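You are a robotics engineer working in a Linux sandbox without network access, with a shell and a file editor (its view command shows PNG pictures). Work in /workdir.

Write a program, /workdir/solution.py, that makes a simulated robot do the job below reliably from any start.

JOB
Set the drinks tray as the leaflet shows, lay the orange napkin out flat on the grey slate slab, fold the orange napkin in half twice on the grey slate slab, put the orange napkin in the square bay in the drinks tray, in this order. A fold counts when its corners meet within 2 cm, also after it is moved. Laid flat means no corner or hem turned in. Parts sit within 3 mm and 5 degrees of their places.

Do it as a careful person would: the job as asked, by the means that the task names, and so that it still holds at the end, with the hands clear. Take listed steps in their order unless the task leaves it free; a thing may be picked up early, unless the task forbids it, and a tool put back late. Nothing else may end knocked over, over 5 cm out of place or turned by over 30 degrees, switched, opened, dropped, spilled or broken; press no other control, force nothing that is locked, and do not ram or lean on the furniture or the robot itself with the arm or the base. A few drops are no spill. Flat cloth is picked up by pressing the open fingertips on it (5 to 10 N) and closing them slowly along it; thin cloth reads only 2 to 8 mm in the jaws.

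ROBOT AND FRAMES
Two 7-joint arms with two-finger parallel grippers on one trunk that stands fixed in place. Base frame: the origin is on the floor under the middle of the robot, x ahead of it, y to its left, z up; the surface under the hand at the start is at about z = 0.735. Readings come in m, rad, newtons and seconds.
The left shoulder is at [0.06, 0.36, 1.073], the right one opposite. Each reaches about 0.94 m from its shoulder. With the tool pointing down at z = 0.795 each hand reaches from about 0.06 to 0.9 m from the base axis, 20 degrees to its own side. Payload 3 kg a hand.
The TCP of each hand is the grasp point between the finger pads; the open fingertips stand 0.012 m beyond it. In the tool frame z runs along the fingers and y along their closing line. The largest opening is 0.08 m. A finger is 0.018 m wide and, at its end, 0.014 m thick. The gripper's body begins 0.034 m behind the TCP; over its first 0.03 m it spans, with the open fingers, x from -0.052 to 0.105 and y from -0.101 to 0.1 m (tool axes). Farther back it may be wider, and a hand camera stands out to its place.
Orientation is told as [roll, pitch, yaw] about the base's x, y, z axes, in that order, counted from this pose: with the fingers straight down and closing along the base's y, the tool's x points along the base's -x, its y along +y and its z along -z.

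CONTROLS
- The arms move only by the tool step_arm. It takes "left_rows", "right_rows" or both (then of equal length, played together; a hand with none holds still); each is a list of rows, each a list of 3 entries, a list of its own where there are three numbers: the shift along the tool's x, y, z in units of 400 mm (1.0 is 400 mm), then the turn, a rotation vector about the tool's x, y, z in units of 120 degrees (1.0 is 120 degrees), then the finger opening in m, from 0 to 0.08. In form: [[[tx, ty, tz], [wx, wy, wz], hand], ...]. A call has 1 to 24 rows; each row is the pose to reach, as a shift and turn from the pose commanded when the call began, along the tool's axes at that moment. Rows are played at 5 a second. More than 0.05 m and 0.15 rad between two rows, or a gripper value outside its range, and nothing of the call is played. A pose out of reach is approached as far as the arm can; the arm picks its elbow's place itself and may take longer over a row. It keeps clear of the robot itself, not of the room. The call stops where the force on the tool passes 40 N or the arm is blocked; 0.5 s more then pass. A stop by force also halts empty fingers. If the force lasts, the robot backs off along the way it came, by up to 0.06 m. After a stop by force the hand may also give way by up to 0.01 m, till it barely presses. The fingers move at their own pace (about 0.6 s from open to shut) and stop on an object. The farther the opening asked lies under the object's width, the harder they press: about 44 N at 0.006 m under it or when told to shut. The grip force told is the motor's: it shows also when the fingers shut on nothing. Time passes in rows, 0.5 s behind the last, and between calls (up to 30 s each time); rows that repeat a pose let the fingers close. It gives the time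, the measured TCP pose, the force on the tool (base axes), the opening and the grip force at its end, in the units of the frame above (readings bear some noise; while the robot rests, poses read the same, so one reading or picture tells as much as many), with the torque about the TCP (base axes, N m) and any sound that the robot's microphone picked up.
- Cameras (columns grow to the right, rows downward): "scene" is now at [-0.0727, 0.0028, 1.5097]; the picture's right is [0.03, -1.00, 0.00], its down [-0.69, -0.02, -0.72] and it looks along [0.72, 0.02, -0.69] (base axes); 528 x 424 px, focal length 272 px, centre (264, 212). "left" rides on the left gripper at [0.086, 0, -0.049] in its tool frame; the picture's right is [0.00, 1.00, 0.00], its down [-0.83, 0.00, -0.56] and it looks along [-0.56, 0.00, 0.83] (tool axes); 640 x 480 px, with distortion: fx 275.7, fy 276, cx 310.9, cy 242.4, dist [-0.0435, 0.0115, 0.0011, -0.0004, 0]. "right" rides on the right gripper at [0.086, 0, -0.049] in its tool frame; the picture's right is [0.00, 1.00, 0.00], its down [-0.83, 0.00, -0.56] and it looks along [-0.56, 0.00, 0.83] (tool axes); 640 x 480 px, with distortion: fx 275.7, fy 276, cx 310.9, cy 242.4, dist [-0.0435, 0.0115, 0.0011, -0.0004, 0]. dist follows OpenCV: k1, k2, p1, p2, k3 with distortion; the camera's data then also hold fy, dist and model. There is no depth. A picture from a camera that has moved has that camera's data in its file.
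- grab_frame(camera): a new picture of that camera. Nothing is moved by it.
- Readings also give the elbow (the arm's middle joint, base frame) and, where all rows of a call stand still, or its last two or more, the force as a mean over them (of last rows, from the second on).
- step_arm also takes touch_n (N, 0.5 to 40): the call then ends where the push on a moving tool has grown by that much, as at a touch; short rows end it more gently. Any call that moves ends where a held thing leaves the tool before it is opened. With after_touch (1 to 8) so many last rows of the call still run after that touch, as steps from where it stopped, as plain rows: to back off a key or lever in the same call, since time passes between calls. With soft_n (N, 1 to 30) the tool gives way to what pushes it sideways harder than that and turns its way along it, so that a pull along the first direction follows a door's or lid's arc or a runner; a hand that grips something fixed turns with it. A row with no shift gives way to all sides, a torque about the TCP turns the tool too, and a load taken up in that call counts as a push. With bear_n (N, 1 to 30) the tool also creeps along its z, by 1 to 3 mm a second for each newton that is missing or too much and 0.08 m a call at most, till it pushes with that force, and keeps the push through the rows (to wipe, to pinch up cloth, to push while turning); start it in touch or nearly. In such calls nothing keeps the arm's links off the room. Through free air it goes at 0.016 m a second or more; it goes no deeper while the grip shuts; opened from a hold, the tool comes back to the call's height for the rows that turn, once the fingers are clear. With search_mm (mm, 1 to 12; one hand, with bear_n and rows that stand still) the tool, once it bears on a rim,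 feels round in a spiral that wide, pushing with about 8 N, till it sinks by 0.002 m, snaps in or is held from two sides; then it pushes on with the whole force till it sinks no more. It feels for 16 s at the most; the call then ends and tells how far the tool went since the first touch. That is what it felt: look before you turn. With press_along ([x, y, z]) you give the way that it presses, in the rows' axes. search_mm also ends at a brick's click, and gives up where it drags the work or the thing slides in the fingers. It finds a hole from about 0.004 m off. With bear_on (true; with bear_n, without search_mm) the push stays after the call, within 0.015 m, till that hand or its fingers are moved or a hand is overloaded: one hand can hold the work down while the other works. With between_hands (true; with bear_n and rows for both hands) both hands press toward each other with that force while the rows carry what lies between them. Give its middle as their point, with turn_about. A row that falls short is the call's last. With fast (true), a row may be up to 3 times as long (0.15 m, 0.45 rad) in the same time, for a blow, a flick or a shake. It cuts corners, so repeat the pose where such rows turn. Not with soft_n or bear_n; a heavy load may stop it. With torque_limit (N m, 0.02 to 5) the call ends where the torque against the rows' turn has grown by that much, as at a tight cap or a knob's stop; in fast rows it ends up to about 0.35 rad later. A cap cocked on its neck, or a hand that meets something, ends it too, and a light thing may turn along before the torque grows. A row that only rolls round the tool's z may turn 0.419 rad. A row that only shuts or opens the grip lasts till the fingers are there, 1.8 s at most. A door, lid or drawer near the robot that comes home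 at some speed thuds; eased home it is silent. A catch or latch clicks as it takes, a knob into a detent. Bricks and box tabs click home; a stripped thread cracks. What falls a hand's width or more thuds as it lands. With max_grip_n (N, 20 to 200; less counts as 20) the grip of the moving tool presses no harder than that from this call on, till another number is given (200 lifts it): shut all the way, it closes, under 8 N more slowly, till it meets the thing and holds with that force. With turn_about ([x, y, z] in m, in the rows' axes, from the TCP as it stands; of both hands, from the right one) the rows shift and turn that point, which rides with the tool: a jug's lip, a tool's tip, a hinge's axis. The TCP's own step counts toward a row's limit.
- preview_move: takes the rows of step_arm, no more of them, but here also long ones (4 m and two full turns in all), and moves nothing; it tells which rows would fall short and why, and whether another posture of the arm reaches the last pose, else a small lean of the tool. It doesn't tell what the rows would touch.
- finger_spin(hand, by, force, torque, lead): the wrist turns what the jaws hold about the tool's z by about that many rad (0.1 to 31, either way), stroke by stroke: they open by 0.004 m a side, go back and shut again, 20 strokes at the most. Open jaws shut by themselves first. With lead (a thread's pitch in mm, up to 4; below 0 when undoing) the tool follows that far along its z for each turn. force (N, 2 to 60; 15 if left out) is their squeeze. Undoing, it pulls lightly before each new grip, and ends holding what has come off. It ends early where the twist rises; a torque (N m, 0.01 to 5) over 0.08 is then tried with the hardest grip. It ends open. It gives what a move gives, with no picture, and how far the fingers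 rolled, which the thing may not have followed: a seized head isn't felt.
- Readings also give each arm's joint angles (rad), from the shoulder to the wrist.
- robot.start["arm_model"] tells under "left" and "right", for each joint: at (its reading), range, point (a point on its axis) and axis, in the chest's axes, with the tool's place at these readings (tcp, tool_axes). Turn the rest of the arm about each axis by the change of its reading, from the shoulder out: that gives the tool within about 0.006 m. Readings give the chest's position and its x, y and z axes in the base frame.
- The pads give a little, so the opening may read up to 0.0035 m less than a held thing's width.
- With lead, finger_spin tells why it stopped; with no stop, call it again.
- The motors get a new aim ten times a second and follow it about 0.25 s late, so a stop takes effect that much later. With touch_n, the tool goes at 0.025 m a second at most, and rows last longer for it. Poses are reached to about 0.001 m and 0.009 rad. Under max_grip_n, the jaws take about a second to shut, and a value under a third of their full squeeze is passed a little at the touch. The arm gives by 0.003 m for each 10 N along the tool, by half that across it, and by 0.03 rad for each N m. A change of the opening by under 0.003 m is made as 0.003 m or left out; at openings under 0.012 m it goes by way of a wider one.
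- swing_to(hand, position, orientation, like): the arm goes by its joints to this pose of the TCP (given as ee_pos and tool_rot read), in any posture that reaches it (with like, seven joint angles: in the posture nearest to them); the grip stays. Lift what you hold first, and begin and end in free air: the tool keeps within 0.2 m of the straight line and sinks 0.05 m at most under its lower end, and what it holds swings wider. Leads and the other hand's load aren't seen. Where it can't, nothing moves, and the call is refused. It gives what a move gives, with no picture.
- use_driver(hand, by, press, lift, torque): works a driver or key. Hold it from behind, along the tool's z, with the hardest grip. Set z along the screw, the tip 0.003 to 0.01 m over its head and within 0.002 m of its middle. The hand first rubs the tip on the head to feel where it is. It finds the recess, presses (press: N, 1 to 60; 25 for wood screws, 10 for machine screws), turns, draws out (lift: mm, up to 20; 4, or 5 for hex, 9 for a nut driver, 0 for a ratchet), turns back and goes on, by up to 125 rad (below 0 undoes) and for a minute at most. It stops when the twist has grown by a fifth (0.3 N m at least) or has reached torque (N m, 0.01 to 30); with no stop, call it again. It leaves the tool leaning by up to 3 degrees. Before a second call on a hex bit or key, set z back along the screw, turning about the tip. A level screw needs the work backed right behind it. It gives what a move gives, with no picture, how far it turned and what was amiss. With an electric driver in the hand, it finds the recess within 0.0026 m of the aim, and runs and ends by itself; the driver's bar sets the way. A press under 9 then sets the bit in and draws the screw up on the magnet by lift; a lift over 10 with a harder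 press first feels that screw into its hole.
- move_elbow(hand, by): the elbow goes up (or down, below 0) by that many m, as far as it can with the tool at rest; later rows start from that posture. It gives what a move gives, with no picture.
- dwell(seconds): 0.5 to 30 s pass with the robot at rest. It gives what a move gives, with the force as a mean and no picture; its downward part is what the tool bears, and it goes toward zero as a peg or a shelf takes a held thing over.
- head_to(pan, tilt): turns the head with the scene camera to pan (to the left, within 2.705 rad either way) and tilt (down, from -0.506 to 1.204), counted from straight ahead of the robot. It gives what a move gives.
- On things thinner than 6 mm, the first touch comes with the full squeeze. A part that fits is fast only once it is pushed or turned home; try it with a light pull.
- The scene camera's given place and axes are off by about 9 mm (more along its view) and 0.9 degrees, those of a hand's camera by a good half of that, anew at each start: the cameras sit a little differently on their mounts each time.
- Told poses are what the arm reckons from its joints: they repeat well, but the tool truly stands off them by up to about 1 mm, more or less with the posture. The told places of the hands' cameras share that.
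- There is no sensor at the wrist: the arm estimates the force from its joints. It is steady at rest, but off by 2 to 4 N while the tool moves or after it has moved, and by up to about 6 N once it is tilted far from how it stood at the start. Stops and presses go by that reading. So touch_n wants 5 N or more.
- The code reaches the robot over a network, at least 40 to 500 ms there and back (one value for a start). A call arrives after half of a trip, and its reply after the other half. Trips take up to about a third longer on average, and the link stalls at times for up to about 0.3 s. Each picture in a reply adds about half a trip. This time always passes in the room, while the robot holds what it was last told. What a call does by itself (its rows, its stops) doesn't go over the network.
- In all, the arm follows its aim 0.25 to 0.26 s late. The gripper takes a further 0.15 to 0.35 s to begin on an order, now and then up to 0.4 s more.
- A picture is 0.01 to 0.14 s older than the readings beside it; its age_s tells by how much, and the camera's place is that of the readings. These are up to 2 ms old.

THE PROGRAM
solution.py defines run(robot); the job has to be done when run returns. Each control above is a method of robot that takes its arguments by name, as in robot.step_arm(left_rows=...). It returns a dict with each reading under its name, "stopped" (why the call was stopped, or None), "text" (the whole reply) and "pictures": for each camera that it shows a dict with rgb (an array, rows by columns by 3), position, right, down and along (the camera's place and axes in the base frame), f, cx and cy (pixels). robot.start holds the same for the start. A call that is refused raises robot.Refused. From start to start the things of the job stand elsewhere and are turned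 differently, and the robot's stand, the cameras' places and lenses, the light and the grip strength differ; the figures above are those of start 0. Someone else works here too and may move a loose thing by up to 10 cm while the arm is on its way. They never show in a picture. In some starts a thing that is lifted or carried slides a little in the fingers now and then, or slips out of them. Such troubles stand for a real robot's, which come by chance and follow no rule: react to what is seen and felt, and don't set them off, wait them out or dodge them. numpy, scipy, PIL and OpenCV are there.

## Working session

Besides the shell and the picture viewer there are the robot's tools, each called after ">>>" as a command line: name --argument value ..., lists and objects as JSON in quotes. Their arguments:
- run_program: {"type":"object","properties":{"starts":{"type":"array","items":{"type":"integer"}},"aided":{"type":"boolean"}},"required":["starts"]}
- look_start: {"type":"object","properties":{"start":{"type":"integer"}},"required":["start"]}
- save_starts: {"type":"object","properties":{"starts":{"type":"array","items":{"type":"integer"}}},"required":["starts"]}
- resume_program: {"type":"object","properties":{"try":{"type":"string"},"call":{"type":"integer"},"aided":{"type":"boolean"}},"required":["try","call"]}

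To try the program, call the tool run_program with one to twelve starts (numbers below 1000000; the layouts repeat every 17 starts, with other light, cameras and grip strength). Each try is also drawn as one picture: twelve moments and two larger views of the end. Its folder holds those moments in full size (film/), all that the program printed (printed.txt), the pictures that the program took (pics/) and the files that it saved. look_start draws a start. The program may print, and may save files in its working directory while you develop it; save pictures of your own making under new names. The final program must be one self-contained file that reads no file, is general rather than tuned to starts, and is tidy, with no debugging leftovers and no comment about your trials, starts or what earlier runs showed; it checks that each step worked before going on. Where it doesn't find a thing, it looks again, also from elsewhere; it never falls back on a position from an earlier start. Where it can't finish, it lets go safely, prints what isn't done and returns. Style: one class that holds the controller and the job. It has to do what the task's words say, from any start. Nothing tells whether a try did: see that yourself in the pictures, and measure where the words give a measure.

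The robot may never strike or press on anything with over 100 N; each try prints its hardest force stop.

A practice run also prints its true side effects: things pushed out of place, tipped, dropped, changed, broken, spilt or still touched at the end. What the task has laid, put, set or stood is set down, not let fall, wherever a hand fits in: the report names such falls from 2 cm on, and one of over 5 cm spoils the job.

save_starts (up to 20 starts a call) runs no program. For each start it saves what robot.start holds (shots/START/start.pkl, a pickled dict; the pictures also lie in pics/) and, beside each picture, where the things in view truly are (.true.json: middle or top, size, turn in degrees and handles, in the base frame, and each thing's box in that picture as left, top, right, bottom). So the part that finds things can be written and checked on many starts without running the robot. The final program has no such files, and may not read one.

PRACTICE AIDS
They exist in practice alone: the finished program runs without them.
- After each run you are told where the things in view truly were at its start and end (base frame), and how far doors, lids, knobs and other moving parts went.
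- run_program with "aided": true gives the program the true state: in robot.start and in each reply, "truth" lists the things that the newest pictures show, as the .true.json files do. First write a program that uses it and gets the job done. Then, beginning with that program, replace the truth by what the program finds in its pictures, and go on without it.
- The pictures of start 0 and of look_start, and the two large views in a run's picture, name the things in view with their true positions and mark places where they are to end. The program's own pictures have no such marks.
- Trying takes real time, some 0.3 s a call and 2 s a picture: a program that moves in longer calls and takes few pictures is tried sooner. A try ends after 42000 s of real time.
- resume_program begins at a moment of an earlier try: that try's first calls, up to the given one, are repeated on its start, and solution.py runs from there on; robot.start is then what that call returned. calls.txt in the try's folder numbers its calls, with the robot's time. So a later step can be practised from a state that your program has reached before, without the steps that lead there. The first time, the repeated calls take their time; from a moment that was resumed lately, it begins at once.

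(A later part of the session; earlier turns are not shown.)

View /workdir/v/a.png

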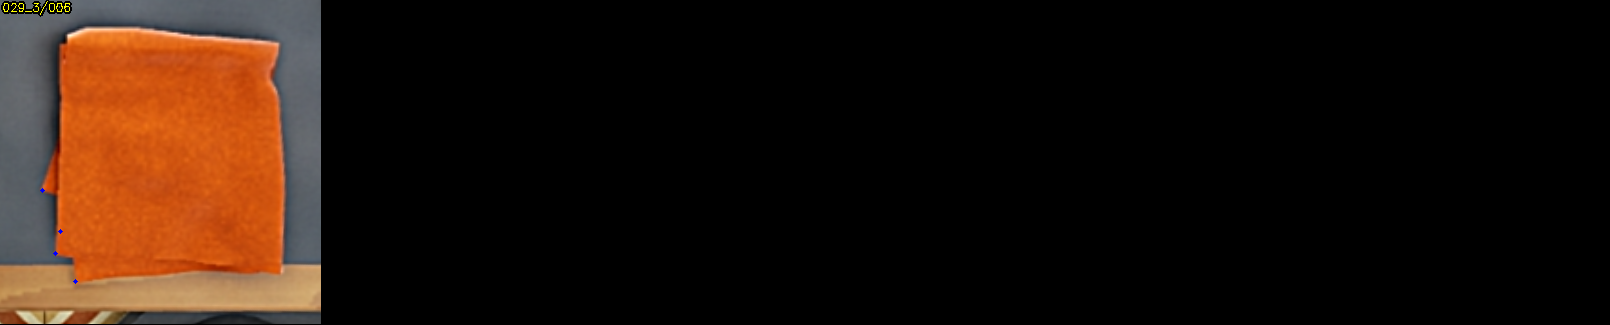

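```bash
cd /workdir && ls . dev runs | head -150 && wc -l dev/p*.py dev/x*.py
```

```text
.:
dev
lsall.py
pics
runs
shots
solution.py
start0
v

dev:
ba.pkl
base0.py
build.sh
cal.pkl
crop.py
cv.py
fl.py
lc.sh
lf.sh
lg.sh
lint.py
lp.py
ls.py
mock.py
mont.py
off.py
old_xf_comb.py
old_xf_face.py
p0_head.py
p1_motion.py
p2_camera.py
p3_trayvision.py
p4_partvision.py
p5_plan.py
p6_tray.py
p7_clothvision.py
p8_cloth.py
pv.py
t_ba.py
t_cal.py
t_det.py
t_prof.py
t_reach.py
x1.py
x10.py
x11.py
x12.py
x13.py
x14.py
x14b.py
x2.py
x3.py
x4.py
x5.py
x6.py
x7.py
x8.py
x9.py
xc.py
xf.py
xlib.py
xp.py
zc.py

runs:
002_start1
003_start0
004_start0
005_start0
005_start1
005_start3
005_start4
006_start0
006_start1
006_start10
006_start12
006_start13
006_start19
006_start24
006_start28
006_start3
006_start5
006_start6
006_start9
007_start0
007_start1
007_start9
008_start12
008_start14
008_start2
008_start5
008_start7
008_start9
009_start0
009_start11
009_start3
009_start8
010_start0
010_start10
010_start13
010_start6
011_start0
011_start12
011_start13
012_start0
012_start1
012_start10
012_start12
012_start9
013_start1
014_start1
015_start1
016_start1
017_start0
017_start1
017_start12
017_start3
017_start6
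018_start0
018_start1
018_start12
018_start3
018_start6
019_start0
019_start1
019_start12
019_start3
019_start6
020_start15
020_start17
020_start20
020_start22
020_start23
020_start29
020_start36
020_start42
021_start0
022_start3
023_start3
024_start3
025_start3
026_start3
027_start3
028_start3
029_start3
   158 dev/p0_head.py
    78 dev/p1_motion.py
   100 dev/p2_camera.py
   102 dev/p3_trayvision.py
   245 dev/p4_partvision.py
   121 dev/p5_plan.py
   346 dev/p6_tray.py
    90 dev/p7_clothvision.py
   347 dev/p8_cloth.py
    10 dev/pv.py
    19 dev/x1.py
     7 dev/x10.py
     9 dev/x11.py
    17 dev/x12.py
     8 dev/x13.py
    13 dev/x14.py
     5 dev/x14b.py
    11 dev/x2.py
     7 dev/x3.py
    18 dev/x4.py
    27 dev/x5.py
    15 dev/x6.py
    31 dev/x7.py
     6 dev/x8.py
     8 dev/x9.py
   161 dev/xc.py
    84 dev/xf.py
    68 dev/xlib.py
    58 dev/xp.py
  2169 total
```

```bash
cd /workdir && cat dev/p0_head.py dev/p1_motion.py dev/p2_camera.py
```

```text
"""Set the drinks tray, then spread the napkin on the slab, fold it twice and put it in the tray's bay."""

import itertools
from types import SimpleNamespace

import cv2
import numpy as np
from scipy import ndimage
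from scipy.optimize import least_squares
from scipy.spatial.transform import Rotation

HANDS = ("left", "right")
SIDE = {"left": 1.0, "right": -1.0}
OTHER = {"left": "right", "right": "left"}
UP = np.array([0.0, 0.0, 1.0])
FINGERS_DOWN = np.diag([-1.0, 1.0, -1.0])
TABLE = 0.735

# Sections of a finger: z, half width, inner and outer face counted from the pad.
FINGER = ((0.012, 0.009, 0.0, 0.014), (-0.008, 0.009, 0.0, 0.016), (-0.009, 0.009, 0.005, 0.016),
          (-0.022, 0.011, 0.011, 0.026), (-0.04, 0.011, 0.009, 0.027))
# The hand as boxes (low and high corner) and drums (radius, from z, to z) in the tool frame.
HAND_BOXES = np.array([[(-19, -104, -122), (19, 104, -34)], [(-26, -65, -110), (26, 65, -58)], [(-32, 0, -157), (32, 90, -115)],
                       [(-53, -17, -82), (-26, 17, -43)], [(72, -24, -88), (116, 24, -44)], [(26, -10, -100), (80, 10, -68)]]) / 1000
HAND_DRUMS = ((0.033, -0.11, -0.08), (0.044, -0.29, -0.107))
WRIST_BACK, WRIST_ASIDE, ARM_LENGTH = 0.207, 0.088, 0.719
EYE, GAZE = np.array([0.086, 0.0, -0.049]), np.array([-0.56, 0.0, 0.83])

# The tray in its own frame: u runs from the bay to the glasses, v to the left of that.
TRAY_HALF = np.array([0.195, 0.102])
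TRAY_TOP, TRAY_FLOOR = TABLE + 0.022, TABLE + 0.009
BAY_MIDDLE, BAY_HALF = np.array([-0.095, 0.0]), np.array([0.092, 0.094])
SEATS = {"decanter": [(0.036, 0.046)], "pot": [(0.036, -0.05)],
         "glass": [(u, v) for u in (0.106, 0.162) for v in (0.064, 0.0, -0.064)]}
SEAT_RADIUS = {"decanter": 0.0288, "pot": 0.0288, "glass": 0.0176}
LEAFLET_WIDTH = 0.42

# The parts are round: (radius, height) from the foot up.
PROFILES = {kind: np.array(profile) / 1000 for kind, profile in {
    "decanter": [(26.5, 0), (28, 2.7), (28, 75), (12.9, 100), (12.2, 121), (14.3, 122.6), (14.9, 128)],
    "stopper": [(6.1, 0), (7.5, 3.2), (7.8, 15), (10, 15.2), (14.8, 18.2), (14.7, 30.7), (8.7, 37.3)],
    "pot": [(24.7, 0), (27.9, 3.2), (27.9, 46.6), (27.1, 48.2)],
    "lid": [(20.5, 0), (22.5, 5.8), (27.6, 6.1), (28.2, 10.6), (7.7, 15.6), (9, 27.5), (5.7, 31.2)],
    "glass": [(16.8, 0), (18.8, 54.2)],
    "ring": [(19, 0), (19, 16)]}.items()}
# Shapes whose outlines show within those of the parts.
INSIDES = {kind: np.array(profile) / 1000 for kind, profile in {
    "decanter": [(24.2, 6.5), (25.3, 73.5), (18.7, 84)],
    "pot": [(23.3, 48.2), (23.3, 48.4)],
    "lid": [(7.7, 15.6), (9, 27.5), (5.7, 31.2)],
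    "glass": [(15.5, 11.4), (17, 53.8)]}.items()}
# What to look for round each part's axis: colour, height, inner and outer radius, weight.
MARKS = {
    "pot": [("yellow", 0.047, 0.0235, 0.028, 0.7), ("dark", 0.047, 0, 0.02, 0.5), ("dark", 0.047, 0.024, 0.028, -0.5), ("yellow", 0.047, 0.034, 0.04, -0.5)],
    "lid": [("yellow", 0.01, 0.012, 0.026, 0.8), ("green", 0.027, 0, 0.006, 0.4), ("green", 0.027, 0.012, 0.017, -0.8), ("yellow", 0.01, 0.033, 0.04, -0.8)],
    "glass": [("green", 0.008, 0, 0.014, 0.6), ("green", 0.045, 0, 0.016, 0.6), ("green", 0.025, 0.025, 0.032, -1.0)],
    "decanter": [("wine", 0.012, 0, 0.023, 0.6), ("wine", 0.07, 0, 0.023, 0.6), ("wine", 0.04, 0.038, 0.05, -1.2)],
    "stopper": [("amber", 0.026, 0, 0.013, 1.2), ("amber", 0.026, 0.019, 0.027, -1.2)],
    "ring": [("walnut", 0.012, 0.008, 0.018, 1.2), ("walnut", 0.012, 0.024, 0.032, -1.5)]}
# What shows of each part however it lies: a colour, and the height and radius of a ball full of it.
BLOBS = {"pot": ("yellow", 0.022, 0.022), "lid": ("yellow", 0.008, 0.018), "glass": ("green", 0.027, 0.015),
         "decanter": ("wine", 0.043, 0.024), "stopper": ("amber", 0.024, 0.011)}
# The ways a fallen part may point: tilt from upright and step between headings, in degrees.
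TUMBLES = ((0, 360), (22, 40), (45, 24), (68, 15), (90, 6), (112, 20), (137, 24), (179, 360))
# Freedoms of a fit are rows of a shift of the part's foot and a change of its axis.
SLIDING, FLOATING = np.eye(6)[:2], np.eye(6)[:3]
COUNTS = {"pot": 1, "lid": 1, "glass": 6, "decanter": 1, "stopper": 1, "ring": 1}
# How high over its foot the fingertips take each part, and how wide it is there.
GRIPS = {"decanter": (0.098, 0.027), "stopper": (0.0185, 0.029), "pot": (0.033, 0.056), "lid": (0.0175, 0.017), "glass": (0.035, 0.037)}
# The part that each closure sits in, and how deep.
CLOSES = {"stopper": ("decanter", 0.015), "lid": ("pot", 0.006)}
# Where each hand looks from in a survey: x, y counted from the tray, z, yaw, pitch.
TOURS = {"left": ((0.66, 0.16, 0.98, 0.0, 0.15), (0.68, -0.01, 0.95, 0.0, 0.15), (0.74, 0.16, 0.98, -1.57, 0.1),
                  (0.73, 0.06, 0.94, -3.14, 0.45), (0.6, 0.1, 0.94, -3.14, 0.45)),
         "right": ((0.66, -0.02, 0.98, 0.0, 0.15), (0.64, -0.28, 0.98, 0.0, 0.15), (0.74, -0.18, 0.98, 1.57, 0.1),
                   (0.73, -0.04, 0.94, 3.14, 0.45), (0.59, -0.27, 0.95, 3.14, 0.45), (0.79, -0.3, 0.96, 3.14, 0.5))}
# Close looks at the empty tray, which pin down how each camera sits on its hand.
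CLOSE_LOOKS = {"left": ((0.72, 0.08, 0.835, -1.4, 0.0), (0.75, 0.04, 0.835, -0.3, -0.15)),
               "right": ((0.74, -0.06, 0.835, 1.4, 0.0), (0.75, -0.02, 0.835, 0.3, -0.15))}
PITCHES, YAWS = np.radians(np.arange(-140, 141, 2.5)), np.radians(np.arange(-180, 180, 7.5))

NAPKIN = 0.26
# The strip of table top in front of the slab.
TABLE_MARGIN = 0.03
# The height of the TCP with the fingertips on flat cloth, and the leans tried for that.
ON_CLOTH, LEANS = TABLE + 0.0135, sorted(np.arange(-0.6, 0.61, 0.03), key=abs)
# The yaws at which the hands work side by side, with their cameras on the outside.
ABREAST = {"left": -np.pi / 2, "right": np.pi / 2}
# The outward directions of the right, far, left and near hem.
HEMS = np.array([(0.0, -1.0), (1.0, 0.0), (0.0, 1.0), (-1.0, 0.0)])


class Unfinished(Exception):
    """A step of the job could not be done."""


class Mishap(Exception):
    """A move with the napkin went otherwise than planned."""


def attitude(yaw=0.0, pitch=0.0, roll=0.0):
    """Tool axes (as columns) for angles counted from the fingers-down pose."""
    return Rotation.from_euler("xyz", [roll, pitch, yaw]).as_matrix() @ FINGERS_DOWN


def turn_between(a, b):
    return Rotation.from_matrix(a.T @ b).as_rotvec()


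def turned(axes, rotvec):
    return axes @ rotation(rotvec)


def swing(a, b):
    """The shortest rotation vector that takes direction a to direction b."""
    normal = np.cross(a, b)
    return unit(normal) * np.arctan2(length(normal), np.sum(a * b, axis=-1))[..., None]


def rotation(rotvec):
    return Rotation.from_rotvec(rotvec).as_matrix()


def length(v):
    return np.linalg.norm(v, axis=-1)


def unit(v):
    v = np.asarray(v, float)
    return v / np.maximum(length(v), 1e-12)[..., None]


def heading(angle):
    return np.stack([np.cos(angle), np.sin(angle)], axis=-1)


def bearing(v):
    return np.arctan2(v[..., 1], v[..., 0])


def across(v):
    return np.stack([-v[..., 1], v[..., 0]], axis=-1)


def wrap(angle, period=2 * np.pi):
    return (angle + period / 2) % period - period / 2


def ramp(value, low, high):
    return np.clip((value - low) / (high - low), 0.0, 1.0)


def at(xy, z):
    """Points of the plan view lifted to height z."""
    xy = np.asarray(xy, float)[..., :2]
    return np.concatenate([xy, np.broadcast_to(z, xy.shape[:-1])[..., None]], axis=-1)


class DrinksTrayJob:
    def __init__(self, robot):
        self.robot = robot
        self.state = dict(robot.start)
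        self.opening = {hand: 0.08 for hand in HANDS}
        chest = np.array(self.state["chest position"])
        self.shoulder = {hand: chest + self.state["arm_model"][hand]["point"][0] for hand in HANDS}
        self.mount = {camera: np.zeros(6) for camera in (*HANDS, "scene")}
        self.white = {camera: np.array([210.0, 203.0, 183.0]) for camera in self.mount}
        self.tray = self.slab = self.stage = None
        self.parts = []
        self.held = {hand: None for hand in HANDS}
        self.pinching = set()
        self.leaflet = self.heap = np.zeros((0, 3))

    # ------------------------------------------------------------------ motion

    def pose(self, hand):
        roll, pitch, yaw = self.state[hand + "_tool_rot"]
        return np.array(self.state[hand + "_ee_pos"]), attitude(yaw, pitch, roll)

    def width(self, hand):
        return self.state[hand + "_width"]

    def play(self, paths, **options):
        """Run equally long lists of (position, axes, opening), one a hand; gives the reason of a stop."""
        while any(paths.values()):
            lead = max(self.rows_needed(self.pose(hand), path[0], 0.048, 0.145) for hand, path in paths.items())
            paths = {hand: self.line(self.pose(hand), path[0], lead, path[0][2]) + path[1:] for hand, path in paths.items()}
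            rows = {}
            for hand, path in paths.items():
                origin, axes = self.pose(hand)
                self.opening[hand] = path[:24][-1][2]
                rows[hand + "_rows"] = [[((p - origin) @ axes / 0.4).tolist(), (turn_between(axes, r) / np.radians(120)).tolist(), float(w)]
                                        for p, r, w in path[:24]]
            self.state.update(self.robot.step_arm(**rows, **options))
            if self.state["stopped"]:
                return self.state["stopped"]
            paths = {hand: path[24:] for hand, path in paths.items()}
        return None

    @staticmethod
    def rows_needed(start, end, step, turn=0.13):
        return max(1, int(np.ceil(max(length(end[0] - start[0]) / step, length(turn_between(start[1], end[1])) / turn))))

    @staticmethod
    def line(start, end, count, opening):
        rotvec = turn_between(start[1], end[1])
        return [(start[0] + (end[0] - start[0]) * s, turned(start[1], rotvec * s), opening)
                for s in np.arange(1, count + 1) / count]

    def through(self, hand, poses, opening=None, step=0.04, **options):
        """Move one hand along straight lines through the poses."""
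        opening = self.opening[hand] if opening is None else opening
        path, last = [], self.pose(hand)
        for pose in poses:
            path += self.line(last, pose, self.rows_needed(last, pose, step), opening)
            last = pose
        return self.play({hand: path}, **options)

    def move(self, hand, position=None, axes=None, opening=None, step=0.04, **options):
        position = self.pose(hand)[0] if position is None else np.asarray(position, float)
        axes = self.pose(hand)[1] if axes is None else axes
        return self.through(hand, [(position, axes)], opening, step, **options)

    def together(self, routes, step=0.04, **options):
        """Move both hands in time with each other through as many poses each."""
        paths, last = {hand: [] for hand in routes}, {hand: self.pose(hand) for hand in routes}
        for poses in zip(*routes.values()):
            count = max(self.rows_needed(last[hand], pose, step) for hand, pose in zip(routes, poses))
            for hand, pose in zip(routes, poses):
                paths[hand] += self.line(last[hand], pose, count, self.opening[hand])
                last[hand] = pose
        return self.play(paths, **options)

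    def fingers(self, hand, openings, **options):
        return self.play({hand: [(*self.pose(hand), w) for w in openings]}, **options)

    # ----------------------------------------------------------------- cameras

    def look(self, camera):
        return self.view_of(camera, self.robot.grab_frame(camera=camera)["pictures"][camera])

    def view_of(self, camera, picture):
        rgb = cv2.GaussianBlur(np.asarray(picture["rgb"], np.float32), (0, 0), 0.6)
        view = SimpleNamespace(
            camera=camera, rgb=rgb, origin=np.array(picture["position"], float),
            axes=Rotation.from_matrix(np.column_stack([picture[k] for k in ("right", "down", "along")])).as_matrix(),
            focal=np.array([picture["f"], picture.get("fy", picture["f"])]),
            centre=np.array([picture["cx"], picture["cy"]]), dist=np.array(picture.get("dist", np.zeros(5)), float),
            free=np.ones(rgb.shape[:2], np.uint8))
        if camera in HANDS:
            view.tool, view.gap = self.pose(camera), self.width(camera)
            self.mask_fingers(view)
        return view

    def mask_fingers(self, view):
        """Mark the pixels that the camera's own hand covers."""
        position, axes = view.tool
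        view.free[:] = 1
        for side in (-1, 1):
            for low, high in zip(FINGER[:-1], FINGER[1:]):
                corners = np.array([(x * half, side * (view.gap / 2 + y), z) for z, half, inner, outer in (low, high)
                                    for x in (-1, 1) for y in (inner, outer)])
                self.paint(view, view.free, position + corners @ axes.T, 0)
        palm = np.array([(x, y, -0.037) for x in (-0.02, 0.02) for y in np.linspace(-0.04, 0.04, 5)])
        view.free[max(0, int(self.project(view, position + palm @ axes.T)[:, 1].min())):] = 0
        margin = 4 if self.mount[view.camera].any() else 22
        view.free = cv2.erode(view.free, cv2.getStructuringElement(cv2.MORPH_ELLIPSE, (2 * margin + 1,) * 2))

    def paint(self, view, canvas, points, value):
        cv2.fillConvexPoly(canvas, cv2.convexHull(np.round(self.project(view, points)).astype(np.int32)), value)

    def frame(self, view):
        """The camera's place and axes with the error of its mount taken out."""
        mount = self.mount[view.camera]
        return view.origin + view.axes @ mount[:3], turned(view.axes, mount[3:])

    def project(self, view, points):
        origin, axes = self.frame(view)
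        local = (points - origin) @ axes
        depth = np.maximum(local[..., 2], 0.005)
        x, y = local[..., 0] / depth, local[..., 1] / depth
        k1, k2, p1, p2, k3 = view.dist[:5]
        r2 = np.minimum(x * x + y * y, 3.0)
        gain = 1 + r2 * (k1 + r2 * (k2 + r2 * k3)) + np.clip(2 * (p1 * y + p2 * x), -0.02, 0.02)
        return np.stack([x * gain + p2 * r2, y * gain + p1 * r2], axis=-1) * view.focal + view.centre

    def rays(self, view, pixels):
        matrix = np.array([[view.focal[0], 0, view.centre[0]], [0, view.focal[1], view.centre[1]], [0, 0, 1]])
        flat = cv2.undistortPoints(np.asarray(pixels, float).reshape(-1, 1, 2), matrix, view.dist)
        return unit(at(flat.reshape(np.shape(pixels)), 1.0) @ self.frame(view)[1].T)

    @staticmethod
    def sample(image, pixels):
        flat = np.asarray(pixels, np.float32).reshape(-1, 2)
        padded = np.resize(flat, (-(-max(len(flat), 1) // 512), 512, 2))
        values = cv2.remap(image, padded, None, cv2.INTER_LINEAR, borderMode=cv2.BORDER_REPLICATE)
        return values.reshape(-1, *image.shape[2:])[:len(flat)].reshape(pixels.shape[:-1] + image.shape[2:])

    def in_sight(self, view, pixels, free=None):
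        size = np.array(view.rgb.shape[1::-1])
        return np.all((pixels > 2) & (pixels < size - 3), axis=-1) & (self.sample(view.free if free is None else free, pixels) > 0)

    @staticmethod
    def grid(low, high, pitch):
        return np.stack(np.meshgrid(*(np.arange(a, b, pitch) for a, b in zip(low, high)), indexing="ij"), axis=-1)

    def plan_view(self, view, points):
        """The colours at these points of the room, and which of them the view shows."""
        pixels = self.project(view, points)
        return self.sample(view.rgb, pixels), self.in_sight(view, pixels)

    def tones(self, view, rgb=None):
        """Redness, yellowness and lightness, each as a logarithm and counted from the bay's lining."""
        tone = np.log(((view.rgb if rgb is None else rgb) + 14.0) / (self.white[view.camera] + 14.0).astype(np.float32))
        return tone[..., 0] - tone[..., 1], tone[..., 1] - tone[..., 2], np.maximum(tone[..., 0], tone[..., 1])

    def edge_strength(self, view, pixels, normals, offsets, rising=False):
        """How sharply the colour changes along each normal; where rising is set, only getting brighter counts."""
        probes = pixels[:, None] + offsets[:, None] * normals[:, None]
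        profile = sum(self.sample(view.rgb, probes + k * across(normals)[:, None]) for k in (-1, 0, 1)) / 3
        slope = 2 * ndimage.gaussian_filter1d(profile, 1.1, axis=1, order=1, mode="nearest")
        return np.where(np.reshape(rising, (-1, 1)), np.maximum(slope.sum(-1), 0) / 3 ** 0.5, length(slope))

    def find_edges(self, view, pixels, normals, reach, rising=False, free=None):
        """Where the picture's edges cross these normals, and how clear they are (0 to 1)."""
        offsets = np.arange(-reach - 2, reach + 2.01, 0.5)
        strength = self.edge_strength(view, pixels, normals, offsets, rising)[:, 3:-3]
        middle, offsets = strength[:, 1:-1], offsets[4:-4]
        peaks = (middle >= strength[:, :-2]) & (middle > strength[:, 2:])
        best = np.argmax(peaks * middle * np.exp(-0.5 * (offsets / reach) ** 2), axis=1)
        rows = np.arange(len(best))
        before, peak, after = (strength[rows, best + k] for k in range(3))
        shift = offsets[best] + np.clip(0.25 * (after - before) / np.maximum(2 * peak - before - after, 1e-6), -0.5, 0.5)
        seen = np.all([self.in_sight(view, pixels + k * (reach + 1) * normals, free) for k in (-1, 0, 1)], axis=0)
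        return pixels + shift[:, None] * normals, seen * peaks[rows, best] * ramp(peak, 3.0, 17.0)
```

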